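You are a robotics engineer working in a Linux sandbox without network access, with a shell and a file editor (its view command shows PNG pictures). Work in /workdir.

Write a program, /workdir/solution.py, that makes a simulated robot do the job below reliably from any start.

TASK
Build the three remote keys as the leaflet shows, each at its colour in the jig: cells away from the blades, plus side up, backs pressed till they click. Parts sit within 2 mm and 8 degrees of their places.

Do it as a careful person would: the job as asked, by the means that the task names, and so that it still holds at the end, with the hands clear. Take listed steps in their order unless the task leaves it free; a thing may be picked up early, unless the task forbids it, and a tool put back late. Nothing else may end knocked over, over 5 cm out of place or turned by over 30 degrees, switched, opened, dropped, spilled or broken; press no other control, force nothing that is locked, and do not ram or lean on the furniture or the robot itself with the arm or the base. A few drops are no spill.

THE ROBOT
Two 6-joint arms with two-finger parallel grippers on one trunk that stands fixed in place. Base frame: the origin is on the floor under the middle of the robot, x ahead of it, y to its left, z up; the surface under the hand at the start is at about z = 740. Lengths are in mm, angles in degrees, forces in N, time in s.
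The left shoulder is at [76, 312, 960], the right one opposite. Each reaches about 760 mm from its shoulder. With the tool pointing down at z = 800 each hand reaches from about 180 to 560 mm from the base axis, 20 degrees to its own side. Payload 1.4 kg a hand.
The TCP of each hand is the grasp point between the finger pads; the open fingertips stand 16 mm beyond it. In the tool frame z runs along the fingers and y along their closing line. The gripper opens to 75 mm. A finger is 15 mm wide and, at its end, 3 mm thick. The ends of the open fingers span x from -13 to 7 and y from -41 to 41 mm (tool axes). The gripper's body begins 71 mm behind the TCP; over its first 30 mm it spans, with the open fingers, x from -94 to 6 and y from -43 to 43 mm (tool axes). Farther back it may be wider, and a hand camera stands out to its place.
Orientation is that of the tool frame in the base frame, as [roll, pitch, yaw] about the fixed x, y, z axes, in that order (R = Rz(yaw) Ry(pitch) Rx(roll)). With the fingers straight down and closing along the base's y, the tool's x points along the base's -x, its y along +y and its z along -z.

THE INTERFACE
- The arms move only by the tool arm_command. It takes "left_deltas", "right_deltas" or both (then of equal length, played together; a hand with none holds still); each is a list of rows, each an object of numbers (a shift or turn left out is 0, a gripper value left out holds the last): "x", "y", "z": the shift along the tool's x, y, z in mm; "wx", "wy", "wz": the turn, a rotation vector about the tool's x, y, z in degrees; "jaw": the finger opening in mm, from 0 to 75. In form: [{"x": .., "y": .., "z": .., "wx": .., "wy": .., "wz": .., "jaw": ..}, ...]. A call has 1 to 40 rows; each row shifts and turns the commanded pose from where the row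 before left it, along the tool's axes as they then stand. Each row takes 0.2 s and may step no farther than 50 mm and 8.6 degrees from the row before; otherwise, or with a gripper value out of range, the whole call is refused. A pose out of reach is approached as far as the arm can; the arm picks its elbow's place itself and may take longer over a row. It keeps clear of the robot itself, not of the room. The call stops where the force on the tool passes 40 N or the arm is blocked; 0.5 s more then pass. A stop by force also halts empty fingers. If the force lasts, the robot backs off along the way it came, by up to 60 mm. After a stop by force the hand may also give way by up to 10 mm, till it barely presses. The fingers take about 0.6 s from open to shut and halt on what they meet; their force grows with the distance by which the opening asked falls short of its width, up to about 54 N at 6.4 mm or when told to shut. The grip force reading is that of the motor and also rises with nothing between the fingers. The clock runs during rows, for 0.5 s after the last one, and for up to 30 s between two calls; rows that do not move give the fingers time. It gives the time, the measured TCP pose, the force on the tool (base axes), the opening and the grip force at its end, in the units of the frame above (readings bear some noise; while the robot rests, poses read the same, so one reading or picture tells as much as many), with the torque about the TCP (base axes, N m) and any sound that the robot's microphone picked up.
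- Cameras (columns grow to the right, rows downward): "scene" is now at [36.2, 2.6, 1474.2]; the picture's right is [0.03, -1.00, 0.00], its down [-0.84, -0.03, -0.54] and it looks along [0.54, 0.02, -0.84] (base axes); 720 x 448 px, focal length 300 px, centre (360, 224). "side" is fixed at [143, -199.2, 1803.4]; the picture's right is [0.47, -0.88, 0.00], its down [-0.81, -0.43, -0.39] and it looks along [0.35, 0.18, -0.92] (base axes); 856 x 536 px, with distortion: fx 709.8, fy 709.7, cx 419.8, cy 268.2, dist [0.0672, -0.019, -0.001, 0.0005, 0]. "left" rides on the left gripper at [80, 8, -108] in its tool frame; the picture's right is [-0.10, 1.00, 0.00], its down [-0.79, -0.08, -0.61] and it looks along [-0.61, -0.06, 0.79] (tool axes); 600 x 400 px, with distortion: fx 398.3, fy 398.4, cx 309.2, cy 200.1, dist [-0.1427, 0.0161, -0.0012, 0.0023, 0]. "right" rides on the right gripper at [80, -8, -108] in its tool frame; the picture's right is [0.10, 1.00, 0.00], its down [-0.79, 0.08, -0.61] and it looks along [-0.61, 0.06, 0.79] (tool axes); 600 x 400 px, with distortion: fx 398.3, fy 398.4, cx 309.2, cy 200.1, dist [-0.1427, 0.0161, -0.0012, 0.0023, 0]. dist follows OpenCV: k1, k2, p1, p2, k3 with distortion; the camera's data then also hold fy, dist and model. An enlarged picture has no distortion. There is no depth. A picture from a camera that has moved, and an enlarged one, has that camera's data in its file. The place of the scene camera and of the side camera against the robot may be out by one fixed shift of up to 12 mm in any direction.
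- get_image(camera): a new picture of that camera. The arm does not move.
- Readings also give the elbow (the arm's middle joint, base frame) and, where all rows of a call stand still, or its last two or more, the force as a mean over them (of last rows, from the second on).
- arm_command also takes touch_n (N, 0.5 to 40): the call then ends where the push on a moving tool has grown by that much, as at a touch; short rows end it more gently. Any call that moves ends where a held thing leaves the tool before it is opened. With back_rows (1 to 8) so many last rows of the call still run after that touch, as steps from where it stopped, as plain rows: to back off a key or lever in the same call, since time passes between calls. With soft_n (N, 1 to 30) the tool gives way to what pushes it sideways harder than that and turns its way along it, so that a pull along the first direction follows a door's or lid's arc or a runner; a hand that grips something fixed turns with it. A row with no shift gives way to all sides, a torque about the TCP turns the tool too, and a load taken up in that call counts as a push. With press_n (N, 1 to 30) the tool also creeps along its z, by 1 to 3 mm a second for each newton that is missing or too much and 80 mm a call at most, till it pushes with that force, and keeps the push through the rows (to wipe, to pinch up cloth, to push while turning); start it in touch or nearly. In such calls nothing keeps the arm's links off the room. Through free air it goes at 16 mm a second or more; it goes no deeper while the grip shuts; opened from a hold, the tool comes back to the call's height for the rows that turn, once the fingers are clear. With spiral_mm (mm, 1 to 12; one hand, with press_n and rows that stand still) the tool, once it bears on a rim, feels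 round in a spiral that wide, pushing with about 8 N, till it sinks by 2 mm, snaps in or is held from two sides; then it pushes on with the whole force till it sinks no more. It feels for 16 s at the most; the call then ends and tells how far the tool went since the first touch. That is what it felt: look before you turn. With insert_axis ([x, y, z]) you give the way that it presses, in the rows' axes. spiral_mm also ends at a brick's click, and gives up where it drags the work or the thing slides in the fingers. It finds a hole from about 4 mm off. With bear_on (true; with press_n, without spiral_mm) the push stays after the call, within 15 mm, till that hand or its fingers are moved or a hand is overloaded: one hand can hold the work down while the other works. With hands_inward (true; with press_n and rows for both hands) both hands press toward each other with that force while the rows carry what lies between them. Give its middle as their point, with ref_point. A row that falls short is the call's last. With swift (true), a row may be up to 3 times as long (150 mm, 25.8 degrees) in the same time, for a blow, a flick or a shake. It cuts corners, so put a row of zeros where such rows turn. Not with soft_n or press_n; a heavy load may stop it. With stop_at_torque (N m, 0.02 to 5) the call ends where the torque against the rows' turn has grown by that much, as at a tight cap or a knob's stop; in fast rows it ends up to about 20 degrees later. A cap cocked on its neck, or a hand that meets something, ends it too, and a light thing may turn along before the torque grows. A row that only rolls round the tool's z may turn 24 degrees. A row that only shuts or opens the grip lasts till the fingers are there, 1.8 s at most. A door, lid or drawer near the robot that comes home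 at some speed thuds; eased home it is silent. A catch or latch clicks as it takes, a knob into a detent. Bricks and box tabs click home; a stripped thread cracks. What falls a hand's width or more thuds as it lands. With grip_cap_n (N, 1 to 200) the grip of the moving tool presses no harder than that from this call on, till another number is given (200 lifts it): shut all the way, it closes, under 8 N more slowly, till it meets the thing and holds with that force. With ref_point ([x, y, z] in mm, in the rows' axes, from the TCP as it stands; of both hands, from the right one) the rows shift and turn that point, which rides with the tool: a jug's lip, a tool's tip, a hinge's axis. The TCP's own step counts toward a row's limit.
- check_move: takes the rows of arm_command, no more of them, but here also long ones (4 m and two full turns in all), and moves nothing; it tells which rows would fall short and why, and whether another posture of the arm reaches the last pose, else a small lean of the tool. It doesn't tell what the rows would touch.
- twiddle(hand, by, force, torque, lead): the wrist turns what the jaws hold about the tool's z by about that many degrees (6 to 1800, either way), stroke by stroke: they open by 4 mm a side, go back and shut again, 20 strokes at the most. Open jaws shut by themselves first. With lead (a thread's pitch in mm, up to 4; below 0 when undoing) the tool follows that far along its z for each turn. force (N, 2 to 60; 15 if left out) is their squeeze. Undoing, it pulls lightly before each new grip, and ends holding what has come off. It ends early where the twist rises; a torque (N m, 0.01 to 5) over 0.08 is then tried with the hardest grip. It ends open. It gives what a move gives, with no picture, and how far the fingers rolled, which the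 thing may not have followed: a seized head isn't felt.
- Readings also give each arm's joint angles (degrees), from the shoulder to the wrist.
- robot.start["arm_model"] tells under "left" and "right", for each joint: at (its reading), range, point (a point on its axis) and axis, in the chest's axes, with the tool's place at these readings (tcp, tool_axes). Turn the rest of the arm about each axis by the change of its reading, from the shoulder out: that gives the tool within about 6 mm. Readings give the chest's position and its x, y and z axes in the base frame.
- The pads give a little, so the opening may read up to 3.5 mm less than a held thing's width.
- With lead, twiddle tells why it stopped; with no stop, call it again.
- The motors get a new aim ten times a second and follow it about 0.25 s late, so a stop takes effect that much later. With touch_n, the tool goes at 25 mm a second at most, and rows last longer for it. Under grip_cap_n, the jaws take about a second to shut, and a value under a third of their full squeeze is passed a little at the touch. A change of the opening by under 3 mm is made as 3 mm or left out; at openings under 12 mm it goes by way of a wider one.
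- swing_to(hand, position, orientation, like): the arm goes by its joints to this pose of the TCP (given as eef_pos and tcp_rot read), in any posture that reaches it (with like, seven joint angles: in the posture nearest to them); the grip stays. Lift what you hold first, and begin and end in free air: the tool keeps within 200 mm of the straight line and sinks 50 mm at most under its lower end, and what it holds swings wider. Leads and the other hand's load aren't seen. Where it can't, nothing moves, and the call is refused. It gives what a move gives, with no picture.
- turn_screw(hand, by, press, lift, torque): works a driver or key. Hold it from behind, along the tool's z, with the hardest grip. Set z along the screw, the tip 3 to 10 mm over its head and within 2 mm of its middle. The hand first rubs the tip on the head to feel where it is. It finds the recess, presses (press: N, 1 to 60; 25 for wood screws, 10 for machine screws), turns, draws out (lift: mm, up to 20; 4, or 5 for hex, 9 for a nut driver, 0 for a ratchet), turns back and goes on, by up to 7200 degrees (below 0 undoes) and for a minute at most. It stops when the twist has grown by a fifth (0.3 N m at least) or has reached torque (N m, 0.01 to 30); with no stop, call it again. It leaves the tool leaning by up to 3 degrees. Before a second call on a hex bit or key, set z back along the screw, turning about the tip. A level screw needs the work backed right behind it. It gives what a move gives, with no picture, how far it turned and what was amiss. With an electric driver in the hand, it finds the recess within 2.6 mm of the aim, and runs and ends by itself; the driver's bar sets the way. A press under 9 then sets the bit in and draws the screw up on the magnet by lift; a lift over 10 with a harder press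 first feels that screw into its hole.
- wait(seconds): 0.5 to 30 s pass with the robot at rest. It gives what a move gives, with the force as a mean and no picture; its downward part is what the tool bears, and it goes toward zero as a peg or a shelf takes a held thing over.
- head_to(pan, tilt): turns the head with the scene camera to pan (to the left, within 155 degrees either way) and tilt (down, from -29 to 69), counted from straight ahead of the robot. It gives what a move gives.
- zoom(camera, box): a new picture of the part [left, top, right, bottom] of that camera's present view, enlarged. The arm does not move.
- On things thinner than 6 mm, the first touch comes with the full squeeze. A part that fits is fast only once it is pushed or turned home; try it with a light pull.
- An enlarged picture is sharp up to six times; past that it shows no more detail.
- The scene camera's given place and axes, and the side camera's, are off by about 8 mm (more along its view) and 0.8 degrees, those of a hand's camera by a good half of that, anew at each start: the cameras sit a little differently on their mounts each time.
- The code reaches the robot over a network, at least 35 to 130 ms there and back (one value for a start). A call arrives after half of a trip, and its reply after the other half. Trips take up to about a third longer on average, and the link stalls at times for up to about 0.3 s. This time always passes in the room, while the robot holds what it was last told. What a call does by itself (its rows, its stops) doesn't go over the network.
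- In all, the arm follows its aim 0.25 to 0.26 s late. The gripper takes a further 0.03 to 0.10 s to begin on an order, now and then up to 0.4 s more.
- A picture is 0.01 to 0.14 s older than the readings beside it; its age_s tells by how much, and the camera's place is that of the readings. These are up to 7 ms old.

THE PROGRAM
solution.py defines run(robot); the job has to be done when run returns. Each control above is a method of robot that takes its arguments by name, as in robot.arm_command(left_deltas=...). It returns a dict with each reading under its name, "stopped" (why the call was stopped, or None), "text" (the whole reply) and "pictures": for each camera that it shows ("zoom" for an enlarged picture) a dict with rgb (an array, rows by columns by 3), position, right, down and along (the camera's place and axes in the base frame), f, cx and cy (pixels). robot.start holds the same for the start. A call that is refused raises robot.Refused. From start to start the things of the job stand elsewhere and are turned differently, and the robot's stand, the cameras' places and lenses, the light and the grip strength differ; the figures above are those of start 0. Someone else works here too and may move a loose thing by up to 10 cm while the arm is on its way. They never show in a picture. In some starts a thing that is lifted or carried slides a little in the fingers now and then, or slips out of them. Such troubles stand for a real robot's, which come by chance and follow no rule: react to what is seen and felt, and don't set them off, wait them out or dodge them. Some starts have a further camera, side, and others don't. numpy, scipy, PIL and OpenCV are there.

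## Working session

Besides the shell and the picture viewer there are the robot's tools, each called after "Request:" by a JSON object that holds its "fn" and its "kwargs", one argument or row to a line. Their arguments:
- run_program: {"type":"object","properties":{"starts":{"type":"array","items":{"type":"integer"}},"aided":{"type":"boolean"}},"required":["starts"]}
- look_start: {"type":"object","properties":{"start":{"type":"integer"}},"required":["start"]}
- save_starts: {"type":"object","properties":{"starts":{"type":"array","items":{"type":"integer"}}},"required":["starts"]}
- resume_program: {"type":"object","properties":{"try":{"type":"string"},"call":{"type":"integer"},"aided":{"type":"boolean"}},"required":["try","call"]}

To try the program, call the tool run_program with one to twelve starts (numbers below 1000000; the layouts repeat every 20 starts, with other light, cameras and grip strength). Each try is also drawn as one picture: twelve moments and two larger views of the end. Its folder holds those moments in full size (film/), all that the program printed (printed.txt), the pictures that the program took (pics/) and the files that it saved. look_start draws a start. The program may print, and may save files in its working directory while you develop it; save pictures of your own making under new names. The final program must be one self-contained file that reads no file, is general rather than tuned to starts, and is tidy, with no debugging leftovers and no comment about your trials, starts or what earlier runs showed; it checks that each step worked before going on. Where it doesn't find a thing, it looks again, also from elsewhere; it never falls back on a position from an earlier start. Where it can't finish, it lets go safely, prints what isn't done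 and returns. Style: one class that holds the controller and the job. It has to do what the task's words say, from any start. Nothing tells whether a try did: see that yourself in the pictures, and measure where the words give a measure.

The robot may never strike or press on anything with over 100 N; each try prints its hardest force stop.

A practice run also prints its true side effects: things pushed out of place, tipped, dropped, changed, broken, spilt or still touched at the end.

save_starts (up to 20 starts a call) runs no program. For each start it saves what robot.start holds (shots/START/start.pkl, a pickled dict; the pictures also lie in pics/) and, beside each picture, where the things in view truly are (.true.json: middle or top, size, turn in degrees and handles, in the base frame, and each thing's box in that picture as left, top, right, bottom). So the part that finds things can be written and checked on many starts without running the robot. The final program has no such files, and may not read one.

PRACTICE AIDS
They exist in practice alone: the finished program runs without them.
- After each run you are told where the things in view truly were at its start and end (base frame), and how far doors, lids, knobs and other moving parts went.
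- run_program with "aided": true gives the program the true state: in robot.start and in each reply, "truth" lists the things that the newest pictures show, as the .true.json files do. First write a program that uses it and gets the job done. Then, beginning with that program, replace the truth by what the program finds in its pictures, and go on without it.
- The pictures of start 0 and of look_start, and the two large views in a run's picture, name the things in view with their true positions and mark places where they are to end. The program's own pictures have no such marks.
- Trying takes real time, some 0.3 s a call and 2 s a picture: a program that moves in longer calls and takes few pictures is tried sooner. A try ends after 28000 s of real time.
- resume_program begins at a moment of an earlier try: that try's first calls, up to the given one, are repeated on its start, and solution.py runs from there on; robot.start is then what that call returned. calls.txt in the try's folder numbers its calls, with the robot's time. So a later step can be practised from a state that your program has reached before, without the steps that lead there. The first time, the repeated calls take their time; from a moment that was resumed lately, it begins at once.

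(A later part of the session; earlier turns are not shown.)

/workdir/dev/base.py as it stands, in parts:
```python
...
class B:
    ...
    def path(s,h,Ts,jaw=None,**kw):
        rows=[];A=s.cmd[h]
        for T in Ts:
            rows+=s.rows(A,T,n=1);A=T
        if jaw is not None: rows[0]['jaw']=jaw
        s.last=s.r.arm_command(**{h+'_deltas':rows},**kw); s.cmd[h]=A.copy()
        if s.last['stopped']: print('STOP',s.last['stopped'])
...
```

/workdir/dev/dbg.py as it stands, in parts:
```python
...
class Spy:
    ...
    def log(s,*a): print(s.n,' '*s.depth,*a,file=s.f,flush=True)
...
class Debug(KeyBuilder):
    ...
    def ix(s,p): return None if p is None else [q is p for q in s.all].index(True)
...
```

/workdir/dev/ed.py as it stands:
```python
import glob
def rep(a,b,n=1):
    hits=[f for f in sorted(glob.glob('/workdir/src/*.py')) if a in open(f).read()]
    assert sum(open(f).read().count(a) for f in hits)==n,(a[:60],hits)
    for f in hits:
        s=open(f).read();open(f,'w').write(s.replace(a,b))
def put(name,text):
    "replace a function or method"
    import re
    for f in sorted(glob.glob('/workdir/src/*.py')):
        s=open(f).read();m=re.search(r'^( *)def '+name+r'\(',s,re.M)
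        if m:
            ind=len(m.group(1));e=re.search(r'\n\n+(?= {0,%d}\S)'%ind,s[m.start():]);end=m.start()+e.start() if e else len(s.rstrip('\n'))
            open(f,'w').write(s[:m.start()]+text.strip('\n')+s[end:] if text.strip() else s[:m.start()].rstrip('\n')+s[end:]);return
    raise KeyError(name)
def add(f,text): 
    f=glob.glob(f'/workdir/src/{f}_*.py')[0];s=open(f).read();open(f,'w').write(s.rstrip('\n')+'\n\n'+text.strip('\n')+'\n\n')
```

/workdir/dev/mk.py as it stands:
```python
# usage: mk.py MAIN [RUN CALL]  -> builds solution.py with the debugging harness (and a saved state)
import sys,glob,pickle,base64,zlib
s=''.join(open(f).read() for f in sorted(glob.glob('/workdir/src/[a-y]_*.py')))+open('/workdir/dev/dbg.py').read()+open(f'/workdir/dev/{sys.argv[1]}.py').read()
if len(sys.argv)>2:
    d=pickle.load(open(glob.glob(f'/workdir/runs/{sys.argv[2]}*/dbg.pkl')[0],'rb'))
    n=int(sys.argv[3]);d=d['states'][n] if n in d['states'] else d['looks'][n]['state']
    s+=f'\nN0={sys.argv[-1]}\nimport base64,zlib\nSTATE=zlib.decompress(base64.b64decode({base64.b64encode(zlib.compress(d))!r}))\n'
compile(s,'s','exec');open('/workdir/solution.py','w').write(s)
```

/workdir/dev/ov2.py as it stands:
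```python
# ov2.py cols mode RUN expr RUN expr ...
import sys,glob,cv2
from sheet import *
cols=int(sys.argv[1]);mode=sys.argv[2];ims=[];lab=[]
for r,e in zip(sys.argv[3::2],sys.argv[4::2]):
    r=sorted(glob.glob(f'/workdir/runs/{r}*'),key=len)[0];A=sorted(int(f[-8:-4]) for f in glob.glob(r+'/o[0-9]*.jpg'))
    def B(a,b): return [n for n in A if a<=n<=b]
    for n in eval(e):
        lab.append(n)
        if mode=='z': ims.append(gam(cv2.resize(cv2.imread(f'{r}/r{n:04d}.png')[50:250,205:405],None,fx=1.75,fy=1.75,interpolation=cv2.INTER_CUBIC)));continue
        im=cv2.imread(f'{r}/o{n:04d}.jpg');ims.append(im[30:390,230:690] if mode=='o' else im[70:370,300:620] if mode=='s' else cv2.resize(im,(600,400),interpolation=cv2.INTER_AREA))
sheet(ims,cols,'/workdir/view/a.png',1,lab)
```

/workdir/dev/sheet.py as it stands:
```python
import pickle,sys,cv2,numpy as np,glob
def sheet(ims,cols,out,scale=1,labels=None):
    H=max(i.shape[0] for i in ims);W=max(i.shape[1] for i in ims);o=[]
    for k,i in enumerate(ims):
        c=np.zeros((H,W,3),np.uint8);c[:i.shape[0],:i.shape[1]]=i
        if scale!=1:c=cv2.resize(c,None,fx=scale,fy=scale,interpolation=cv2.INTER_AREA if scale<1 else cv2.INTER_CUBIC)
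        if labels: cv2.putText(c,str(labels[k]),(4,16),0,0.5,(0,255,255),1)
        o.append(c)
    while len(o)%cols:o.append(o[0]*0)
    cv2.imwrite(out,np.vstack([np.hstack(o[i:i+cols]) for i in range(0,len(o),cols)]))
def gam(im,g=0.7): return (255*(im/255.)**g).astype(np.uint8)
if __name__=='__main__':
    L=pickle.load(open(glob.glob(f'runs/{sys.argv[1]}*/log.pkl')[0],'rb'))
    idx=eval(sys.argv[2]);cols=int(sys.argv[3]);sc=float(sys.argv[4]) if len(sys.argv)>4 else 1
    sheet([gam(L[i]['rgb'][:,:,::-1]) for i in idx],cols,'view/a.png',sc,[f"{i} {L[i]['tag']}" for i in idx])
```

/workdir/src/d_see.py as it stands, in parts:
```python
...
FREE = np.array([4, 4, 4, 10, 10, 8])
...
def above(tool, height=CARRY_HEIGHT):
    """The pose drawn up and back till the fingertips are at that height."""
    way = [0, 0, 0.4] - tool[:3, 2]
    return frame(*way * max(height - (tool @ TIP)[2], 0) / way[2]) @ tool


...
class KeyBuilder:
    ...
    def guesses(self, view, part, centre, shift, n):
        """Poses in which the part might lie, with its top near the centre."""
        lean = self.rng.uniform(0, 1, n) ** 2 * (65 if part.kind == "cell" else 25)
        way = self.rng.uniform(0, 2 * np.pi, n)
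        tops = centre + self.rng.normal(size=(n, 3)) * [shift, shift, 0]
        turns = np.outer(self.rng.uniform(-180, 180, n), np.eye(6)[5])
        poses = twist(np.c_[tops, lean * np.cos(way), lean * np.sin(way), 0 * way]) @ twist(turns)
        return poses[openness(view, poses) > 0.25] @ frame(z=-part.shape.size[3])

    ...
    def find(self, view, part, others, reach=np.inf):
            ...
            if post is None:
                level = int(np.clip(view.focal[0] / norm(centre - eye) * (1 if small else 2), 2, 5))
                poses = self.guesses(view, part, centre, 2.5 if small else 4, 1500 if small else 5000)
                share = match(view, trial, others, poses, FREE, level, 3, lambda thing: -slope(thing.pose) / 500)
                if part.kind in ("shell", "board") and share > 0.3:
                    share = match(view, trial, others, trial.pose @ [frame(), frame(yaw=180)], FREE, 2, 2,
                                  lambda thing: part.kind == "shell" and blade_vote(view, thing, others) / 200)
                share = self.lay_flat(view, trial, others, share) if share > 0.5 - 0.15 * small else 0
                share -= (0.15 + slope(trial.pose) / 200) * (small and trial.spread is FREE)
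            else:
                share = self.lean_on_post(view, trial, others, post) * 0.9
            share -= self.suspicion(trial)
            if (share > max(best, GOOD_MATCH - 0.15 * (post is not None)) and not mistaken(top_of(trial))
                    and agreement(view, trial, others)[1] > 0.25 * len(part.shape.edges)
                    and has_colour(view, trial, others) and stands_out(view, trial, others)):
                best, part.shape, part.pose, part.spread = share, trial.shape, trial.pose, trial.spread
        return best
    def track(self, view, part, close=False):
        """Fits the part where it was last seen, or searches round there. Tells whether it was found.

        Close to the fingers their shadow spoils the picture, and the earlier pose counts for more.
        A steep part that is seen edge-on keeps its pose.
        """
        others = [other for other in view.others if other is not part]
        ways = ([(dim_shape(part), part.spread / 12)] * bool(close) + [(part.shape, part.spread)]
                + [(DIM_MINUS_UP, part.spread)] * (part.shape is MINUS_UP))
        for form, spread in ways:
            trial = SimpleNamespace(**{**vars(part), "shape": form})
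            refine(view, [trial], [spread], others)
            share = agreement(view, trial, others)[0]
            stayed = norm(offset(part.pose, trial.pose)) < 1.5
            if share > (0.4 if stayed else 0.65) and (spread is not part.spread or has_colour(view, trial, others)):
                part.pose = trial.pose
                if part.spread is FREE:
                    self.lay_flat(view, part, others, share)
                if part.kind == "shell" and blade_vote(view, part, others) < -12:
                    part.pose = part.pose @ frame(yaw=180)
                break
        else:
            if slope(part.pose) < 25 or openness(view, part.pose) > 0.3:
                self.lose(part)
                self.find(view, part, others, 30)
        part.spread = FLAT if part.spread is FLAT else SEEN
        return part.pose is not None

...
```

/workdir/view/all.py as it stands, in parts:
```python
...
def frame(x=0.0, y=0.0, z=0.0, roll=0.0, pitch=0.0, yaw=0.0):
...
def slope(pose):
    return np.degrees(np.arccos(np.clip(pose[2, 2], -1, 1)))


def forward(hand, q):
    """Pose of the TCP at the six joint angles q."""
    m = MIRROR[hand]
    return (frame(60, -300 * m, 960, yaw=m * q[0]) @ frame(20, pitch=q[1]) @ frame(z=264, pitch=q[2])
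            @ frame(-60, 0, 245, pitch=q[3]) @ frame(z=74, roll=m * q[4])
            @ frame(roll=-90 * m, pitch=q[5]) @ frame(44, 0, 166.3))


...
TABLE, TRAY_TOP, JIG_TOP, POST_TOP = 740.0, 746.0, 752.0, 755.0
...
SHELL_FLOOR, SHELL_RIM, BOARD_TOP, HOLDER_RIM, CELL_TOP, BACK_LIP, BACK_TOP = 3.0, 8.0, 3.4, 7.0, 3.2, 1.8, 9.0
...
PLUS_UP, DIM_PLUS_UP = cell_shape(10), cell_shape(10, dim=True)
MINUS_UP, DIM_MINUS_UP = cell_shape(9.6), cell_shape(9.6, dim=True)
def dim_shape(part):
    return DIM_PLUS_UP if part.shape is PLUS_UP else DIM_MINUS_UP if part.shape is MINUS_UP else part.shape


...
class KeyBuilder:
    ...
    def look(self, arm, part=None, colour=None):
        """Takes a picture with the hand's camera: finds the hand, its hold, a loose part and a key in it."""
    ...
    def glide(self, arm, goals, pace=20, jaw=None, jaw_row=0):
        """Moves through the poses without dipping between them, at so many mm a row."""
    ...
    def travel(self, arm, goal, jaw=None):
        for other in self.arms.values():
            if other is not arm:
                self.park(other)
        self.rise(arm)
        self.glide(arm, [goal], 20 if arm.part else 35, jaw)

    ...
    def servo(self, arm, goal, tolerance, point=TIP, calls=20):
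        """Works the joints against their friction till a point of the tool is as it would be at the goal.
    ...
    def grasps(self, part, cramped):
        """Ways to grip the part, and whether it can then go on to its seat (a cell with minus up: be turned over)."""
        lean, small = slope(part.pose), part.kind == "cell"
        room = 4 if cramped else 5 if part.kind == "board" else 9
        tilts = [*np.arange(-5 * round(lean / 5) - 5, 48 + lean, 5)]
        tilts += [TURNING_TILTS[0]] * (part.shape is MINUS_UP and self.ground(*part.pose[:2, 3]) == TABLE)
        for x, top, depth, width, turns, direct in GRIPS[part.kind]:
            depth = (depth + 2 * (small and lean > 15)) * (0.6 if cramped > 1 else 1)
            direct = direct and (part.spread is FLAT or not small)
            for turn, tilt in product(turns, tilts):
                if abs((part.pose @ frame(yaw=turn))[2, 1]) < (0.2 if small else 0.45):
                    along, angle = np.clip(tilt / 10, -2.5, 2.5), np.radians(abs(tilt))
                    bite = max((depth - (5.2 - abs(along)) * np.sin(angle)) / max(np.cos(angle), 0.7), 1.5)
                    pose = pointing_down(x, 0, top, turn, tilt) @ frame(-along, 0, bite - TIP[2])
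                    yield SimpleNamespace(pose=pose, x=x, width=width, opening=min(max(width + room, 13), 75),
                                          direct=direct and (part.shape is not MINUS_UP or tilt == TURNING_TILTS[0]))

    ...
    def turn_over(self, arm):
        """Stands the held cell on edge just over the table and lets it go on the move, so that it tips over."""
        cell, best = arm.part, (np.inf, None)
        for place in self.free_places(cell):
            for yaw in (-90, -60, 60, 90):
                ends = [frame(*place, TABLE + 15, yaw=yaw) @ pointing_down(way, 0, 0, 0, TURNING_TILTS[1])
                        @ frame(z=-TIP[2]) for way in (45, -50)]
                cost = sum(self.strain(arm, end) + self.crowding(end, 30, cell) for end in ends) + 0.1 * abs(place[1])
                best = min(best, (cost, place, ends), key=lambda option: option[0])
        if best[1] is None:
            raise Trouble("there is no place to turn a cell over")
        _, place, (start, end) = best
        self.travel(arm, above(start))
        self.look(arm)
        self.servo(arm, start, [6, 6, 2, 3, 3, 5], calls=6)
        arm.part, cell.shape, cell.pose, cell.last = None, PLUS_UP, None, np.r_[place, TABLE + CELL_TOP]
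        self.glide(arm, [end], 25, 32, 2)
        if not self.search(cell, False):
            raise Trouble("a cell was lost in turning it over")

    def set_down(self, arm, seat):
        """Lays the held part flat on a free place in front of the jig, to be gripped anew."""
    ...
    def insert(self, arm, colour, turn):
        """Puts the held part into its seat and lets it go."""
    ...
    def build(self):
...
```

Request:
{"fn": "run_program", "kwargs": {
  "starts": [41,42,45],
  "aided": true
}}

```text
start 41: the program ran to its end; ended at 229 s after 170 calls; force stops 0; side effects: none; picture: runs/034_start41/film.png
truly, at the start (base frame, mm): key shell middle [489.0, 237.0, 759.0], turned -87.0 degrees; circuit board middle [478.0, -195.0, 759.0], turned -90.0 degrees; coin cell middle [572.0, 281.0, 748.0], turned -83.0 degrees; key shell middle [493.0, 167.0, 759.0], turned -90.0 degrees; circuit board middle [478.0, -259.0, 759.0], turned -90.0 degrees; coin cell middle [575.0, 240.0, 748.0], turned -93.0 degrees; key shell middle [489.0, 297.0, 759.0], turned -89.0 degrees; circuit board middle [481.0, -319.0, 759.0], turned -92.0 degrees; coin cell middle [591.0, 178.0, 753.0], turned -85.0 degrees; key back middle [568.0, -407.0, 744.0], turned -6.0 degrees; key back middle [568.0, -195.0, 754.0], turned -90.0 degrees; key back middle [668.0, -314.0, 744.0], turned -23.0 degrees
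truly, at the end (base frame, mm): key shell middle [489.0, 237.0, 759.0], turned -87.0 degrees; circuit board middle [478.0, -195.0, 759.0], turned -90.0 degrees; coin cell middle [369.0, -1.0, 750.0], turned -31.0 degrees; key shell middle [493.0, 167.0, 759.0], turned -90.0 degrees; circuit board middle [478.0, -259.0, 759.0], turned -90.0 degrees; coin cell middle [575.0, 240.0, 748.0], turned -93.0 degrees; key shell middle [489.0, 297.0, 759.0], turned -89.0 degrees; circuit board middle [481.0, -319.0, 759.0], turned -92.0 degrees; coin cell middle [591.0, 178.0, 753.0], turned -85.0 degrees; key back middle [568.0, -407.0, 744.0], turned -6.0 degrees; key back middle [568.0, -195.0, 754.0], turned -90.0 degrees; key back middle [668.0, -314.0, 744.0], turned -23.0 degrees; leaflet middle [772.0, -36.0, 873.0], turned -80.0 degrees; key shell carton middle [837.0, -614.0, 775.0], turned -84.0 degrees
once: stopped in row 11 (left hand): the held thing left the tool; the commanded pose is now the measured one
once: a cell was lost in turning it over

    if not k.attempt(once):k.attempt(k.recover)
           ~~~~~~~~~^^^^^^
  File "solution.py", line 1688, in attempt
    action(*arguments)
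    ~~~~~~^^^^^^^^^^^^
  File "solution.py", line 1810, in once
    arm,_=k.pick(cell,None)
          ~~~~~~^^^^^^^^^^^
  File "solution.py", line 1785, in f
    try: return getattr(KeyBuilder,name)(s,*a,**k)
                ~~~~~~~~~~~~~~~~~~~~~~~~^^^^^^^^^^
  File "solution.py", line 1264, in pick
    if slope(part.pose) > 25:
       ~~~~~^^^^^^^^^^^
  File "solution.py", line 55, in slope
    return np.degrees(np.arccos(np.clip(pose[2, 2], -1, 1)))
                                        ~~~~^^^^^^
TypeError: 'NoneType' object is not subscriptable

start 42: the program ran to its end; ended at 404 s after 348 calls; force stops 0; side effects: none; picture: runs/034_start42/film.png
truly, at the start (base frame, mm): key shell middle [479.0, 232.0, 759.0], turned -88.0 degrees; circuit board middle [461.0, -199.0, 759.0], turned -90.0 degrees; coin cell middle [575.0, 270.0, 748.0], turned -92.0 degrees; key shell middle [480.0, 160.0, 759.0], turned -86.0 degrees; circuit board middle [460.0, -263.0, 759.0], turned -90.0 degrees; coin cell middle [573.0, 227.0, 757.0], turned -90.0 degrees; key shell middle [478.0, 298.0, 759.0], turned -91.0 degrees; circuit board middle [471.0, -321.0, 759.0], turned -86.0 degrees; coin cell middle [570.0, 172.0, 754.0], turned -91.0 degrees; key back middle [575.0, -387.0, 747.0], turned -165.0 degrees; key back middle [551.0, -199.0, 754.0], turned -90.0 degrees; key back middle [550.0, -263.0, 754.0], turned -90.0 degrees
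truly, at the end (base frame, mm): key shell middle [479.0, 232.0, 759.0], turned -88.0 degrees; circuit board middle [461.0, -199.0, 759.0], turned -90.0 degrees; coin cell middle [350.0, 10.0, 750.0], turned 29.0 degrees; key shell middle [480.0, 160.0, 759.0], turned -86.0 degrees; circuit board middle [460.0, -263.0, 759.0], turned -90.0 degrees; coin cell middle [573.0, 227.0, 757.0], turned -90.0 degrees; key shell middle [478.0, 298.0, 759.0], turned -91.0 degrees; circuit board middle [471.0, -321.0, 759.0], turned -86.0 degrees; coin cell middle [570.0, 172.0, 754.0], turned -91.0 degrees; key back middle [575.0, -387.0, 747.0], turned -165.0 degrees; key back middle [551.0, -199.0, 754.0], turned -90.0 degrees; key back middle [550.0, -263.0, 754.0], turned -90.0 degrees; leaflet middle [760.0, -1.0, 873.0], turned -84.0 degrees
once: a cell is not where it was

start 45: the program ran to its end; ended at 430 s after 349 calls; force stops 0; side effects: none; picture: runs/034_start45/film.png
truly, at the start (base frame, mm): key shell middle [489.0, 202.0, 759.0], turned -93.0 degrees; circuit board middle [455.0, -222.0, 759.0], turned -93.0 degrees; coin cell middle [585.0, 252.0, 754.0], turned -104.0 degrees; key shell middle [484.0, 132.0, 759.0], turned -97.0 degrees; circuit board middle [449.0, -281.0, 759.0], turned -93.0 degrees; coin cell middle [578.0, 183.0, 748.0], turned -98.0 degrees; key shell middle [490.0, 259.0, 759.0], turned -94.0 degrees; circuit board middle [458.0, -346.0, 759.0], turned -95.0 degrees; coin cell middle [573.0, 131.0, 754.0], turned -83.0 degrees; key back middle [539.0, -354.0, 754.0], turned -93.0 degrees; key back middle [583.0, -137.0, 751.0], turned 64.0 degrees; key back middle [542.0, -290.0, 754.0],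 turned -93.0 degrees
truly, at the end (base frame, mm): key shell middle [489.0, 202.0, 759.0], turned -93.0 degrees; circuit board middle [455.0, -222.0, 759.0], turned -93.0 degrees; coin cell middle [585.0, 252.0, 754.0], turned -104.0 degrees; key shell middle [484.0, 132.0, 759.0], turned -97.0 degrees; circuit board middle [449.0, -281.0, 759.0], turned -93.0 degrees; coin cell middle [345.0, 8.0, 750.0], turned 150.0 degrees; key shell middle [490.0, 259.0, 759.0], turned -94.0 degrees; circuit board middle [458.0, -346.0, 759.0], turned -95.0 degrees; coin cell middle [573.0, 131.0, 754.0], turned -83.0 degrees; key back middle [539.0, -354.0, 754.0], turned -93.0 degrees; key back middle [583.0, -137.0, 751.0], turned 64.0 degrees; key back middle [542.0, -290.0, 754.0], turned -93.0 degrees
once: a cell was lost in turning it over
once: a cell is not where it was
```

```bash
cd /workdir/dev; for s in 41 42 45; do echo == $s; ./lg 034_start$s 0 999 'INK\|TURN\|SET_DOWN\|DRAG\|TROUBLE\|STOP\|SOUND\|servo 12\|jaw 16' | uniq -w 12 | cut -c1-70 | tr '\n' ';'; done
```

```text
== 41
20 INK 0.123 o0.91 [0];32 jaw 16.5 18.5 19.4;34 SET_DOWN left ;35 STOPPED stopped in row 11 (left hand): the held thing left the tool;38 TROUBLE set_down stopped in row 11 (left hand): the held thing left;51 INK 0.010 o0.91 [180];68 servo 12 left [-1.9 0.6 -0.1 0.1 0.4 -0.1] F [0.4 0.1 2.9];81 servo 12 left [-2.3 0.7 0 0.1 0.4 0.1] F [-4.9 0 1.7];91 jaw 16.5 18.4 18.8;93 SET_DOWN left ;108 INK 0.011 o1.00 [180];117 jaw 16.5 18.4 18.4;119 TURN_OVER right;130 TROUBLE turn_over a cell was lost in turning it over;== 42
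20 INK 0.343 o0.73 [0];43 servo 12 left [0.9 -0.5 1.8 0 -0.6 0.1] F [-4.6 1.0 1.0];54 jaw 16.5 18.5 23.7;56 SET_DOWN left ;68 INK 0.192 o1.00 [0];84 servo 12 left [0.9 -1.3 1.6 -0.5 -0.3 0.2] F [5.2 -1.2 2.2];97 servo 12 left [-0.4 -0.1 1.7 -0.1 0 0.2] F [-3.3 1.6 2.3];110 servo 12 left [-0.3 0.2 0.9 0 0.2 0.2] F [3.7 -0.9 3.8];112 jaw 16.5 18.5 18.6;114 TURN_OVER left;124 INK 0.003 o1.00 [];144 servo 12 left [-0.1 0.1 1.4 0.5 -0.9 -0.8] F [-2.2 0.7 2.7];157 servo 12 left [1.3 0.2 0.7 0 -0.3 -0.1] F [-0.6 -3.2 3.2];159 jaw 16.5 18.5 18.0;161 TURN_OVER left;171 INK 0.196 o1.00 [0];188 servo 12 left [-0.5 -0.5 1.2 -0.3 0 0.0] F [-5.1 2.5 2.5];201 servo 12 left [0.1 -0.8 1.1 -0.3 0.1 -0.0] F [-0.5 0.5 2.9];214 servo 12 left [0 -1.5 1.5 -0.4 -0.1 0.1] F [4.9 0.2 3.6];216 jaw 16.5 18.5 18.5;218 TURN_OVER left;228 INK 0.004 o1.00 [180];245 servo 12 left [-0.2 -1.1 0.8 0 -0.3 -0.4] F [-1.5 -2.1 4.3];258 servo 12 left [0.8 0.4 0.9 0.1 -0.2 0.1] F [-0.1 -4.2 3.5];260 jaw 16.5 18.5 18.9;262 TURN_OVER left;274 INK 0.175 o1.00 [0];276 TROUBLE pick a cell is not where it was;296 INK 0.213 o1.00 [0];315 servo 12 left [-0.7 -0.5 0.8 0.2 0 -0.3] F [0.8 1.4 3.9];333 servo 12 left [-0.5 0.3 1.0 0.1 -0.1 -0.2] F [-1.1 -0.2 4.6];335 jaw 16.5 18.5 18.3;337 TURN_OVER left;== 45
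20 INK 0.351 o0.76 [0];37 servo 12 left [0.4 0.2 1.3 0 -0.4 -0.0] F [1.0 0.7 1.3];59 servo 12 left [2.0 -0.4 1.2 -0.2 -0.8 -0.0] F [2.8 -0.8 2.3];61 jaw 16.5 18.5 14.2;63 SET_DOWN left ;76 INK 0.154 o1.00 [0];92 servo 12 left [0.4 -0.1 1.6 -0.3 -0.4 0.3] F [-1.2 3.2 3.2];105 servo 12 left [-0.1 -0.1 1.8 0.1 0.1 -0.0] F [-1.8 -0.9 5.0];118 servo 12 left [0.0 -0.2 2.4 0 0 -0.1] F [-2.7 -4.4 4.4];120 jaw 16.5 18.5 14.5;122 TURN_OVER right;133 INK 0.009 o1.00 [180];148 jaw 16.5 18.5 14.5;150 TURN_OVER left;162 INK 0.159 o1.00 [0];179 servo 12 left [1.8 0.6 1.8 -0.1 -0.6 0.3] F [-0.3 4.3 4.2];192 servo 12 left [1.2 -0.1 2.3 0.1 -0.7 0.1] F [-2.8 -4.0 2.7];205 servo 12 left [0.3 1.6 2.1 -0.1 -0.2 0.2] F [-2.1 -6.3 4.8];207 jaw 16.5 18.5 15.2;209 TURN_OVER right;221 INK 0.009 o1.00 [180];239 servo 12 left [0.1 0.2 0.8 0.2 -0.3 -0.3] F [0.3 -0.2 2.6];241 jaw 16.5 18.5 14.7;243 TURN_OVER left;255 INK 0.149 o1.00 [0];273 servo 12 left [2.4 2.5 1.4 0.4 -0.5 0.4] F [0.4 1.5 3.4];286 servo 12 left [2.3 2.4 2.5 0.4 -0.8 0.5] F [1.6 7.1 3.3];299 servo 12 left [1.7 1.8 2.2 0.6 -0.3 0.2] F [-0.9 -3.4 3.0];301 jaw 16.5 18.5 11.3;303 TURN_OVER right;316 TROUBLE turn_over a cell was lost in turning it over;339 TROUBLE pick a cell is not where it was;
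```

```bash
cd /workdir/dev; export OMP_NUM_THREADS=1; cat > /tmp/e.py <<'E'
import sys;sys.path.insert(0,'/workdir/dev')
from ed import *
rep('''        """Stands the held cell on edge just over the table and lets it go on the move, so that it tips over."""''','''        """Stands the held cell on edge and lets it go on the move; a second pass tips it if it still stands."""''')
rep('''        self.travel(arm, above(start))
        self.look(arm)
        self.servo(arm, start, [6, 6, 2, 3, 3, 5], calls=6)
        arm.part, cell.shape, cell.pose, cell.last = None, PLUS_UP, None, np.r_[place, TABLE + CELL_TOP]
        self.glide(arm, [end], 25, 32, 2)
''','''        self.travel(arm, above(start))
        self.look(arm)
        self.servo(arm, start, [6, 6, 2, 3, 3, 5], calls=6)
        arm.part, cell.shape, cell.pose, cell.last = None, PLUS_UP, None, np.r_[place, TABLE + CELL_TOP]
        self.glide(arm, [end], 25, 32, 2)
        self.travel(arm, above(start), 6)
        self.servo(arm, frame(z=-2) @ start, [3, 3, 2, 3, 3, 5], calls=6)
        self.glide(arm, [frame(z=-2) @ end], 12)
''')
rep('''        ways = ([(dim_shape(part), part.spread / 12)] * bool(close) + [(part.shape, part.spread)]
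                + [(DIM_MINUS_UP, part.spread)] * (part.shape is MINUS_UP))
        for form, spread in ways:''','''        ways = [(dim_shape(part), part.spread / 12, 0.4), (part.shape, part.spread, 0.4),
                (dim_shape(part), part.spread, 0.55)]
        for form, spread, least in ways[not close:2 + (part.kind == "cell")]:''')
rep("if share > (0.4 if stayed else 0.65) and (spread","if share > (least if stayed else 0.65) and (spread")
rep("share -= (0.15 + slope(trial.pose) / 200) * (small and trial.spread is FREE)",
    "steep = min(slope(trial.pose), 90 if part.last is None else 25)\n                share -= (0.15 + steep / 200) * (small and trial.spread is FREE)")
rep("lean = self.rng.uniform(0, 1, n) ** 2 * (65 if","lean = self.rng.uniform(0, 1, n) ** 2 * (80 if")
rep("if abs((part.pose @ frame(yaw=turn))[2, 1]) < (0.2 if small else 0.45):","if lean < 72 and abs((part.pose @ frame(yaw=turn))[2, 1]) < (0.2 if small else 0.45):")
E
python3 /tmp/e.py; cat > m3.py <<'E'
# fault injection: drops parts in mid-carry
def main(k):
    rng=np.random.default_rng(int(sum(k.robot.start['left_eef_pos'])*10+k.robot.start['pictures']['scene']['rgb'].sum())+7);done={}
    real=k.robot.r.arm_command
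    def arm_command(**a):
        for arm in k.arms.values():
            rows=a.get(arm.hand+'_deltas')
            if rows and arm.part and len(rows)>5 and forward(arm.hand,arm.aim)[2,3]>795 and done.get(k.ix(arm.part),0)<1 and rng.random()<(.45 if arm.part.kind=='cell' else .15)*(1.6 if sum(abs(r.get('x',0))+abs(r.get('y',0)) for r in rows)>60 else .4):
                done[k.ix(arm.part)]=1;i=int(rng.integers(len(rows)//3,len(rows)));rows[i]['jaw']=min(arm.width+4,75)
                k.log('INJECT',arm.part.kind,i,len(rows))
                r=dict(real(**{arm.hand+'_deltas':rows[:i+1]+[{},{},{'jaw':arm.jaw},{},{}]}));r['stopped']='injected';return r
        return real(**a)
    k.robot.r=SimpleNamespace(**{n:getattr(k.robot.r,n) for n in('get_image','zoom','swing_to','head_to')},arm_command=arm_command)
    k.build()
E
python3 mk.py m3
```

```text
(no output)
```

Request:
{"fn": "run_program", "kwargs": {
  "starts": [41,42,55,43,44,46],
  "aided": true
}}

```text
start 41: the program ran to its end; ended at 1935 s after 1819 calls; force stops 0; side effects: none; picture: runs/035_start41/film.png
truly, at the start (base frame, mm): key shell middle [489.0, 237.0, 759.0], turned -87.0 degrees; circuit board middle [478.0, -195.0, 759.0], turned -90.0 degrees; coin cell middle [572.0, 281.0, 748.0], turned -83.0 degrees; key shell middle [493.0, 167.0, 759.0], turned -90.0 degrees; circuit board middle [478.0, -259.0, 759.0], turned -90.0 degrees; coin cell middle [575.0, 240.0, 748.0], turned -93.0 degrees; key shell middle [489.0, 297.0, 759.0], turned -89.0 degrees; circuit board middle [481.0, -319.0, 759.0], turned -92.0 degrees; coin cell middle [591.0, 178.0, 753.0], turned -85.0 degrees; key back middle [568.0, -407.0, 744.0], turned -6.0 degrees; key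 back middle [568.0, -195.0, 754.0], turned -90.0 degrees; key back middle [668.0, -314.0, 744.0], turned -23.0 degrees
truly, at the end (base frame, mm): 
fit_part: injected
fit_part: a shell is not where it was
fit_part: a shell is nowhere to be seen
fit_part: a shell is not where it was
fit_part: a shell is nowhere to be seen
fit_part: a shell is not where it was
fit_part: a shell is nowhere to be seen
fit_part: a shell is nowhere to be seen
fit_part: injected
fit_part: injected
fit_part: injected
fit_part: injected
fit_part: a pose is out of reach
fit_part: the fingers have missed a cell
fit_part: the fingers have missed a cell
fit_part: injected
fit_part: the fingers have missed a cell
fit_part: the fingers have missed a cell
fit_part: the fingers have missed a cell
fit_part: the fingers have missed a cell
fit_part: the fingers have missed a cell
fit_part: the fingers have missed a cell
fit_part: the fingers have missed a cell
fit_part: the fingers have missed a cell
fit_part: a cell is not where it was
fit_part: the fingers have missed a cell
fit_part: the fingers have missed a cell
fit_part: injected
not done: the cell of the white key
not done: the back of the white key

start 42: the program ran to its end; ended at 908 s after 785 calls; force stops 0; side effects: none; picture: runs/035_start42/film.png
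truly, at the start (base frame, mm): key shell middle [479.0, 232.0, 759.0], turned -88.0 degrees; circuit board middle [461.0, -199.0, 759.0], turned -90.0 degrees; coin cell middle [575.0, 270.0, 748.0], turned -92.0 degrees; key shell middle [480.0, 160.0, 759.0], turned -86.0 degrees; circuit board middle [460.0, -263.0, 759.0], turned -90.0 degrees; coin cell middle [573.0, 227.0, 757.0], turned -90.0 degrees; key shell middle [478.0, 298.0, 759.0], turned -91.0 degrees; circuit board middle [471.0, -321.0, 759.0], turned -86.0 degrees; coin cell middle [570.0, 172.0, 754.0], turned -91.0 degrees; key back middle [575.0, -387.0, 747.0], turned -165.0 degrees; key back middle [551.0, -199.0, 754.0], turned -90.0 degrees; key back middle [550.0, -263.0, 754.0], turned -90.0 degrees
truly, at the end (base frame, mm): key shell middle [501.0, 57.0, 756.0], turned -90.0 degrees; circuit board middle [480.0, 56.0, 759.0], turned -90.0 degrees; coin cell middle [465.0, 57.0, 760.0], turned -145.0 degrees; key shell middle [501.0, -18.0, 756.0], turned -90.0 degrees; circuit board middle [480.0, -94.0, 759.0], turned -90.0 degrees; coin cell middle [563.0, 227.0, 756.0], turned -82.0 degrees; key shell middle [500.0, -93.0, 756.0], turned -90.0 degrees; circuit board middle [481.0, -18.0, 759.0], turned -90.0 degrees; coin cell middle [466.0, -18.0, 760.0], turned -69.0 degrees; key back middle [481.0, 57.0, 763.0], turned -90.0 degrees; key back middle [481.0, -18.0, 763.0], turned -90.0 degrees; key back middle [550.0, -263.0, 754.0], turned -90.0 degrees
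fit_part: injected
fit_part: injected
fit_part: injected
fit_part: injected
fit_part: injected
fit_part: a cell is not where it was
fit_part: a cell is not where it was
fit_part: a cell is not where it was
fit_part: a cell is not where it was
fit_part: a cell is not where it was
fit_part: a cell is not where it was
fit_part: a cell is not where it was
fit_part: a cell is not where it was
not done: the cell of the blue key
not done: the back of the blue key

start 55: the program ran to its end; ended at 724 s after 701 calls; force stops 0; side effects: none; picture: runs/035_start55/film.png
truly, at the start (base frame, mm): key shell middle [453.0, 273.0, 759.0], turned -88.0 degrees; circuit board middle [447.0, -151.0, 759.0], turned -89.0 degrees; coin cell middle [554.0, 324.0, 748.0], turned -87.0 degrees; key shell middle [470.0, 206.0, 759.0], turned -95.0 degrees; circuit board middle [448.0, -215.0, 759.0], turned -89.0 degrees; coin cell middle [536.0, 264.0, 748.0], turned -96.0 degrees; key shell middle [470.0, 337.0, 759.0], turned -83.0 degrees; circuit board middle [449.0, -279.0, 759.0], turned -89.0 degrees; coin cell middle [553.0, 213.0, 757.0], turned -89.0 degrees; key back middle [493.0, -367.0, 744.0], turned -97.0 degrees; key back middle [537.0, -150.0, 754.0], turned -89.0 degrees; key back middle [538.0, -214.0, 754.0], turned -89.0 degrees; leaflet middle [748.0, -59.0, 873.0], turned -78.0 degrees
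truly, at the end (base frame, mm): key shell middle [483.0, 106.0, 756.0], turned -89.0 degrees; circuit board middle [462.0, 105.0, 759.0], turned -89.0 degrees; coin cell middle [449.0, 30.0, 760.0], turned -140.0 degrees; key shell middle [484.0, 30.0, 756.0], turned -89.0 degrees; circuit board middle [465.0, -44.0, 759.0], turned -89.0 degrees; coin cell middle [447.0, 105.0, 760.0], turned -178.0 degrees; key shell middle [485.0, -45.0, 756.0], turned -89.0 degrees; circuit board middle [464.0, 30.0, 759.0], turned -89.0 degrees; coin cell middle [451.0, -45.0, 760.0], turned -125.0 degrees; key back middle [463.0, 106.0, 763.0], turned 91.0 degrees; key back middle [464.0, 30.0, 763.0], turned -89.0 degrees; key back middle [465.0, -45.0, 763.0], turned -89.0 degrees
fit_part: injected
fit_part: injected
fit_part: injected
fit_part: injected

start 43: the program ran to its end; ended at 851 s after 816 calls; force stops 0; side effects: none; picture: runs/035_start43/film.png
truly, at the start (base frame, mm): key shell middle [441.0, 305.0, 759.0], turned -84.0 degrees; circuit board middle [472.0, -120.0, 759.0], turned -84.0 degrees; coin cell middle [531.0, 365.0, 752.0], turned -84.0 degrees; key shell middle [448.0, 241.0, 759.0], turned -84.0 degrees; circuit board middle [479.0, -184.0, 759.0], turned -84.0 degrees; coin cell middle [536.0, 316.0, 757.0], turned -84.0 degrees; key shell middle [447.0, 365.0, 759.0], turned -88.0 degrees; circuit board middle [486.0, -247.0, 759.0], turned -84.0 degrees; coin cell middle [536.0, 270.0, 748.0], turned -101.0 degrees; key back middle [607.0, -364.0, 744.0], turned 24.0 degrees; key back middle [662.0, -119.0, 744.0], turned -160.0 degrees; key back middle [645.0, -234.0, 748.0], turned 99.0 degrees
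truly, at the end (base frame, mm): key shell middle [484.0, 139.0, 756.0], turned -84.0 degrees; circuit board middle [465.0, 137.0, 759.0], turned -84.0 degrees; coin cell middle [466.0, -16.0, 760.0], turned -105.0 degrees; key shell middle [492.0, 64.0, 756.0], turned -84.0 degrees; circuit board middle [472.0, 62.0, 759.0], turned -84.0 degrees; coin cell middle [450.0, 135.0, 760.0], turned -83.0 degrees; key shell middle [500.0, -11.0, 756.0], turned -84.0 degrees; circuit board middle [481.0, -14.0, 759.0], turned -84.0 degrees; coin cell middle [457.0, 61.0, 760.0], turned 178.0 degrees; key back middle [464.0, 137.0, 763.0], turned 96.0 degrees; key back middle [472.0, 62.0, 763.0], turned -83.0 degrees; key back middle [480.0, -13.0, 763.0], turned 96.0 degrees
fit_part: injected
fit_part: injected
fit_part: injected
fit_part: injected
fit_part: injected
fit_part: injected

start 44: the program ran to its end; ended at 792 s after 796 calls; force stops 0; side effects: none; picture: runs/035_start44/film.png
truly, at the start (base frame, mm): key shell middle [458.0, 299.0, 759.0], turned -84.0 degrees; circuit board middle [486.0, -126.0, 759.0], turned -84.0 degrees; coin cell middle [549.0, 364.0, 754.0], turned -89.0 degrees; key shell middle [470.0, 233.0, 759.0], turned -75.0 degrees; circuit board middle [489.0, -188.0, 759.0], turned -82.0 degrees; coin cell middle [551.0, 306.0, 757.0], turned -79.0 degrees; key shell middle [456.0, 370.0, 759.0], turned -85.0 degrees; circuit board middle [499.0, -253.0, 759.0], turned -84.0 degrees; coin cell middle [560.0, 245.0, 757.0], turned -84.0 degrees; key back middle [704.0, -185.0, 744.0], turned 49.0 degrees; key back middle [623.0, -65.0, 748.0], turned -64.0 degrees; key back middle [582.0, -180.0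, 754.0], turned -84.0 degrees
truly, at the end (base frame, mm): key shell middle [499.0, 133.0, 756.0], turned -84.0 degrees; circuit board middle [480.0, 131.0, 759.0], turned -84.0 degrees; coin cell middle [480.0, -21.0, 760.0], turned 165.0 degrees; key shell middle [507.0, 59.0, 756.0], turned -84.0 degrees; circuit board middle [487.0, 56.0, 759.0], turned -84.0 degrees; coin cell middle [465.0, 129.0, 760.0], turned -75.0 degrees; key shell middle [515.0, -17.0, 756.0], turned -84.0 degrees; circuit board middle [496.0, -19.0, 759.0], turned -84.0 degrees; coin cell middle [471.0, 55.0, 760.0], turned -124.0 degrees; key back middle [480.0, 131.0, 763.0], turned 96.0 degrees; key back middle [487.0, 57.0, 763.0], turned -84.0 degrees; key back middle [495.0, -19.0, 763.0], turned -84.0 degrees
fit_part: injected
fit_part: injected
fit_part: injected
fit_part: injected
fit_part: injected
fit_part: injected
fit_part: injected

start 46: the program ran to its end; ended at 975 s after 991 calls; force stops 0; side effects: none; picture: runs/035_start46/film.png
truly, at the start (base frame, mm): key shell middle [443.0, 243.0, 759.0], turned -90.0 degrees; circuit board middle [473.0, -191.0, 759.0], turned -91.0 degrees; coin cell middle [544.0, 304.0, 757.0], turned -80.0 degrees; key shell middle [465.0, 175.0, 759.0], turned -82.0 degrees; circuit board middle [465.0, -248.0, 759.0], turned -98.0 degrees; coin cell middle [550.0, 238.0, 755.0], turned -96.0 degrees; key shell middle [448.0, 310.0, 759.0], turned -92.0 degrees; circuit board middle [463.0, -313.0, 759.0], turned -87.0 degrees; coin cell middle [550.0, 181.0, 757.0], turned -87.0 degrees; key back middle [692.0, -272.0, 744.0], turned 65.0 degrees; key back middle [544.0, -120.0, 753.0],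 turned 119.0 degrees; key back middle [549.0, -245.0, 754.0], turned -87.0 degrees
truly, at the end (base frame, mm): key shell middle [484.0, 71.0, 756.0], turned -87.0 degrees; circuit board middle [464.0, 71.0, 759.0], turned -87.0 degrees; coin cell middle [449.0, 70.0, 760.0], turned -19.0 degrees; key shell middle [487.0, -3.0, 756.0], turned -87.0 degrees; circuit board middle [470.0, -80.0, 759.0], turned -87.0 degrees; coin cell middle [455.0, -81.0, 760.0], turned -108.0 degrees; key shell middle [491.0, -78.0, 756.0], turned -87.0 degrees; circuit board middle [467.0, -4.0, 759.0], turned -87.0 degrees; coin cell middle [452.0, -5.0, 760.0], turned -109.0 degrees; key back middle [464.0, 70.0, 763.0], turned 93.0 degrees; key back middle [467.0, -4.0, 763.0], turned 93.0 degrees; key back middle [471.0, -79.0, 763.0], turned -88.0 degrees
fit_part: injected
fit_part: the board of the red key doesn't go home
fit_part: injected
fit_part: the board of the blue key doesn't go home
fit_part: injected
fit_part: injected
fit_part: injected
```

```bash
cd /workdir/dev; ./sm 035; grep -h INK ../runs/035*/log.txt | awk '{print $5,$3}' | sort | awk '{a[$1]=a[$1]" "$2} END{for(k in a)print k,substr(a[k],1,80), "...", substr(a[k],length(a[k])-30)}'
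```

```text
== 035_start41 |17 shR |51 shW INJECT !74 injected |84 shR SEARCH (96 sl6.1 xy-0.3,0.5 0.43/0.47) !97 a shell is not where it was |107 shR SEARCH !136 a shell is nowhere to be seen |146 shR SEARCH (158 sl8.1 xy-0.4,0.5 0.43/0.44) !159 a shell is not where it was |169 shR SEARCH !198 a shell is nowhere to be seen |208 shR SEARCH (220 sl0.6 xy-0.3,0.5 0.45/0.45) !221 a shell is not where it was |231 shR SEARCH !260 a shell is nowhere to be seen |270 shR SEARCH !299 a shell is nowhere to be seen |309 shR SEARCH |315 shW |345 shB SD INJECT !386 injected |396 shB |438 boR INJECT !458 injected |468 boR |505 boW |546 boB |589 ceR INJECT !616 injected |626 ceR INJECT !648 injected |658 ceR SEARCH !698 a pose is out of reach |709 ceR !757 the fingers have missed a cell |768 ceR !835 the fingers have missed a cell |846 ceR INJECT !874 injected |884 ceR N |958 ceW !1007 the fingers have missed a cell |1018 ceW !1034 the fingers have missed a cell |1045 ceW !1097 the fingers have missed a cell |1108 ceW !1161 the fingers have missed a cell |1172 ceW !1224 the fingers have missed a cell |1235 ceW !1292 the fingers have missed a cell |1303 ceW !1353 the fingers have missed a cell |1364 ceW !1415 the fingers have missed a cell |1426 ceB !1428 a cell is not where it was |1438 ceB !1485 the fingers have missed a cell |1496 ceB !1563 the fingers have missed a cell |1574 ceB N |1697 baR P11 |1737 baB INJECT !1750 injected |1760 baB P14 (1818 sl4.4 xy-0.5,-0.7 0.93/0.81) END 1818
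== 035_start42 |17 shR |45 shW |75 shB SD INJECT !90 injected |100 shB |180 boR (209 sl1.7 xy-0.4,0.0 0.71/0.7) |209 boW |239 boB INJECT !254 injected |264 boB |305 ceR INJECT !322 injected |332 ceR N (377 sl3.1 xy-0.8,1.3 0.98/0.9) |378 ceW INJECT !407 injected |417 ceW SEARCH SD INJECT !474 injected |484 ceW (529 sl6.9 xy0.2,-0.4 0.47/0.92) N (551 sl3.9 xy-0.2,-0.5 0.99/0.99) |552 ceB !554 a cell is not where it was |564 ceB !566 a cell is not where it was |576 ceB !578 a cell is not where it was |588 ceB !590 a cell is not where it was |600 ceB SEARCH !618 a cell is not where it was |628 ceB !630 a cell is not where it was |640 ceB SEARCH !648 a cell is not where it was |658 ceB SEARCH !672 a cell is not where it was |682 baR T729:2.5[-1.8 -1.8 1.0] P11 |739 baW P11 (784 sl9.0 xy0.2,-0.5 0.78/0.8) END 784
== 035_start43 |17 shR |50 shW |83 shB |126 boR INJECT !142 injected |152 boR (187 sl1.1 xy-0.4,0.6 0.73/0.73) |187 boW |218 boB |257 ceR INJECT !273 injected |283 ceR INJECT !299 injected |309 ceR (358 sl5.4 xy0.2,0.7 0.83/0.94) N (374 sl4.7 xy0.7,0.2 0.86/1.0) |375 ceW TURN_OVER SEARCH N |488 ceB SD INJECT !541 injected |551 ceB (581 sl6.6 xy0.1,-0.1 0.68/1.0) N |607 baR INJECT !628 injected |638 baR P14 |682 baW INJECT !697 injected |707 baW T742:2.9[-2.5 -1.5 1.4] P11 (752 sl9.0 xy-0.0,-0.1 0.76/0.65) |752 baB T795:2.5[-1.1 -1.5 0.9] P14 END 806
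== 035_start44 |17 shR |50 shW INJECT !68 injected |78 shW |104 shB |153 boR INJECT !169 injected |179 boR |210 boW |241 boB |281 ceR INJECT !300 injected |310 ceR N (359 sl3.6 xy-0.8,0.5 0.97/0.98) |360 ceW INJECT !382 injected |392 ceW (430 sl2.7 xy0.1,-0.1 0.87/0.96) N |444 ceB INJECT !464 injected |474 ceB (533 sl1.3 xy-3.1,2.2 0.96/0.98) N |562 baR DRAG SEARCH SD INJECT !617 injected |627 baR P11 |664 baW INJECT !683 injected |693 baW T732:2.9[-2.4 3.0 0.6] P11 |742 baB P11 END 786
== 035_start46 |17 shR |56 shW |95 shB |148 boR INJECT !163 injected |173 boR (235 sl6.7 xy3.3,-4.2 0.32/0.86) !235 the board of the red key doesn't go home |245 shR SD |307 boR |340 boW |374 boB INJECT !390 injected |400 boB (429 sl19.1 xy2.3,1.1 0.17/0.44) !430 the board of the blue key doesn't go home |440 shB SD |533 boB |577 ceR INJECT !609 injected |619 ceR N (675 sl6.8 xy-0.8,0.8 0.93/0.88) |676 ceW INJECT !694 injected |704 ceW N |752 ceB SD INJECT !776 injected |786 ceB N (835 sl3.6 xy-0.9,-0.4 0.96/0.99) |846 baR P11 |883 baW T930:2.9[0.1 -2.1 2.1] P11 |940 baB P11 END 981
== 035_start55 |17 shR |54 shW |91 shB |140 boR |171 boW |203 boB |248 ceR N |319 ceW INJECT !335 injected |345 ceW (369 sl2.1 xy1.7,-0.8 0.96/1.0) N |384 ceB INJECT !398 injected |408 ceB (458 sl3.3 xy1.2,-1.0 0.97/1.0) N (471 sl3.1 xy0.3,0.2 0.91/0.99) |482 baR SD INJECT !504 injected |514 baR DRAG SEARCH SD P14 |591 baW P8 (634 sl4.5 xy0.4,-0.4 0.79/0.84) |634 baB INJECT !647 injected |657 baB P11 END 691
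[180]  0.006 ...  0.006
[]  0.007 0.011 0.012 0.147 0.150 0.170 0.294 0.294 0.296 0.341 0.342 ... 0 0.294 0.294 0.296 0.341 0.342
[5]  0.331 ...  0.331
[6]  0.184 0.348 ...  0.184 0.348
[10]  0.008 ...  0.008
[11]  0.007 ...  0.007
[0]  0.008 0.010 0.041 0.101 0.112 0.113 0.113 0.143 0.143 0.143 0.147 0.149 0.151 0 ... 6 0.357 0.359 0.371 0.375 0.377
[1]  0.302 0.320 0.334 ...  0.302 0.320 0.334
```

```bash
cd /workdir/dev; export OMP_NUM_THREADS=1; grep 'INK 0.0' ../runs/035*/log.txt | sed 's/  */ /g; s/.*start//' | tr '\n' ';'; echo; ./lg 035_start42 552 620 'look\|plan\|INK' | uniq -w 10| cut -c1-130; ./lg 035_start41 958 1035 | uniq -w 10 | cut -c1-130; python3 ov2.py 4 z 035_start42 "[554,566]+B(600,618)[-2:]" 035_start41 "[96,97]+B(958,1007)[:1]+B(958,1007)[-1:]+B(1018,1034)[-1:]+B(1045,1097)[-1:]+B(709,757)[-1:]+B(768,835)[-1:]"
```

```text
41/log.txt:667 INK 0.007 o1.00 [11];41/log.txt:712 INK 0.008 o1.00 [10];41/log.txt:771 INK 0.011 o0.90 [];41/log.txt:961 INK 0.007 o0.80 [];41/log.txt:1021 INK 0.012 o0.91 [];41/log.txt:1441 INK 0.010 o0.73 [0];41/log.txt:1577 INK 0.041 o0.52 [0];42/log.txt:671 INK 0.008 o0.76 [0];43/log.txt:378 INK 0.006 o1.00 [180];
552 INK 0.260 o0.81 [0]
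552 plan 129 right turn None tool [429.0 -66.9 765.8 1.4 -4.7 0.5] w 20 0.2s
554 look r cam 0.83/558/1 jump 0.7 0.2 cell LOST
564 plan 122 right turn None tool [430.1 -65.4 765.7 0.8 0.2 0.1] w 20 0.2s
566 look r cam 0.83/534/1 jump 0.7 0.1 cell LOST
576 plan 124 right turn None tool [430.1 -70.5 765.6 -1.0 -0.1 -1.1] w 20 0.1s
578 look r cam 0.85/529/1 jump 0.7 0.2 cell LOST
590 look r cam 0.82/523/1 jump 0.5 0.1 cell LOST
602 look r cam 0.84/646/1 jump 2.0 0.4
604 look r cam 0.77/765/1 jump 1.9 0.4
606 look r cam 0.82/863/1 jump 0.3 0.2
608 look r cam 0.84/741/1 jump 1.4 0.3
610 look r cam 0.84/789/1 jump 1.0 0.3
612 look r cam 0.82/468/1 jump 1.5 0.3
614 look r cam 0.90/70/1 jump 1.2 0.5
616 look r cam 0.91/200/1 jump 1.1 0.5
616 plan 111 right turn None tool [550.7 -111.8 774.9 -2.5 -16.6 56.3] w 20 0.2s
618 look r cam 0.80/866/1 jump 1.0 0.3 cell LOST
958 INK 0.341 o0.80 []
958 FIT_PART cell white
958 plan 118 left turn None tool [530.5 122.5 757.0 0 -15.0 -88.4] w 20 0.6s
958 PICK cell9 
958 plan 118 left turn None tool [530.5 122.5 757.0 0 -15.0 -88.4] w 20 0.6s
960 look l cam 0.81/642/1 jump 1.9 0.3 cell 0.96 [530.5 120.2 740.0 0 0 61.6]F-
961 INK 0.007 o0.80 []
963 look l cam 0.76/321/1 jump 0.9 0.1 cell 0.92 [530.5 120.2 740.0 0 0 61.6]F-
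965 servo 2 left [-0.4 0.2 -2.0 0.1 0.2 -0.1] F [2.6 -2.4 -1.3]
966 look l cam 0.76/297/1 jump 0.7 0.1 cell 0.85 [530.5 120.2 740.0 0 0 61.6]F-
978 servo 12 left [0.3 -0.2 2.4 0 0.2 0.0] F [3.1 -1.1 5.2]
979 look l cam 0.72/265/1 jump 0.8 0.1 cell 0.75 [530.7 120.0 740.0 0 0 61.6]F-
991 servo 12 left [0.4 -0.2 3.0 -0.1 -0.1 -0.1] F [0.0 1.3 8.0]
992 look l cam 0.75/276/1 jump 0.5 0.1 cell 0.79 [530.8 120.0 740.0 0 0 61.6]F-
1004 servo 12 left [0.5 0.8 3.0 0.2 -0.2 0.2] F [-0.9 2.4 7.7]
1005 look l cam 0.74/261/1 jump 0.2 0.1 cell 0.77 [530.8 120.0 740.0 0 0 61.6]F-
1006 jaw 16.5 16.2 0.7
1007 jaw 32.0 32.1 0.5
1007 TROUBLE pick the fingers have missed a cell
1007 RECOVER
1007 SURVEY
1018 FIT_PART cell white
1018 plan 134 left turn None tool [530.8 120.0 756.2 0 0.0 81.6] w 20 0.6s
1018 PICK cell9 
1018 plan 134 left turn None tool [530.8 120.0 756.2 0 0.0 81.6] w 20 0.6s
1020 look l cam 0.81/147/1 jump 2.0 0.1 cell 0.97 [532.9 119.1 742.2 1.7 0.7 61.6]-
1021 INK 0.012 o0.91 []
1023 look l cam 0.83/213/1 jump 0.8 0.1 cell 0.91 [532.9 118.9 742.3 1.8 0.7 61.6]-
1024 servo 1 left [0.2 -0.5 -0.2 0.2 0 0.1] F [-13.1 4.2 2.4]
1025 look l cam 0.79/209/1 jump 1.1 0.1 cell 0.98 [532.9 118.8 742.3 1.8 0.7 61.6]-
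1031 servo 6 left [-0.1 0.6 0.3 0.1 0 0.0] F [-4.8 4.4 2.9]
1032 look l cam 0.83/204/1 jump 0.6 0.1 cell 0.95 [532.9 118.8 742.3 1.8 0.7 61.6]-
1032 servo 0 left [0.4 0.7 0.7 0.2 -0.1 0.1] F [-4.8 4.4 2.9]
1033 jaw 16.5 16.2 0.2
1034 jaw 32.0 32.1 0.1
1034 TROUBLE pick the fingers have missed a cell
1034 RECOVER
1034 SURVEY
```

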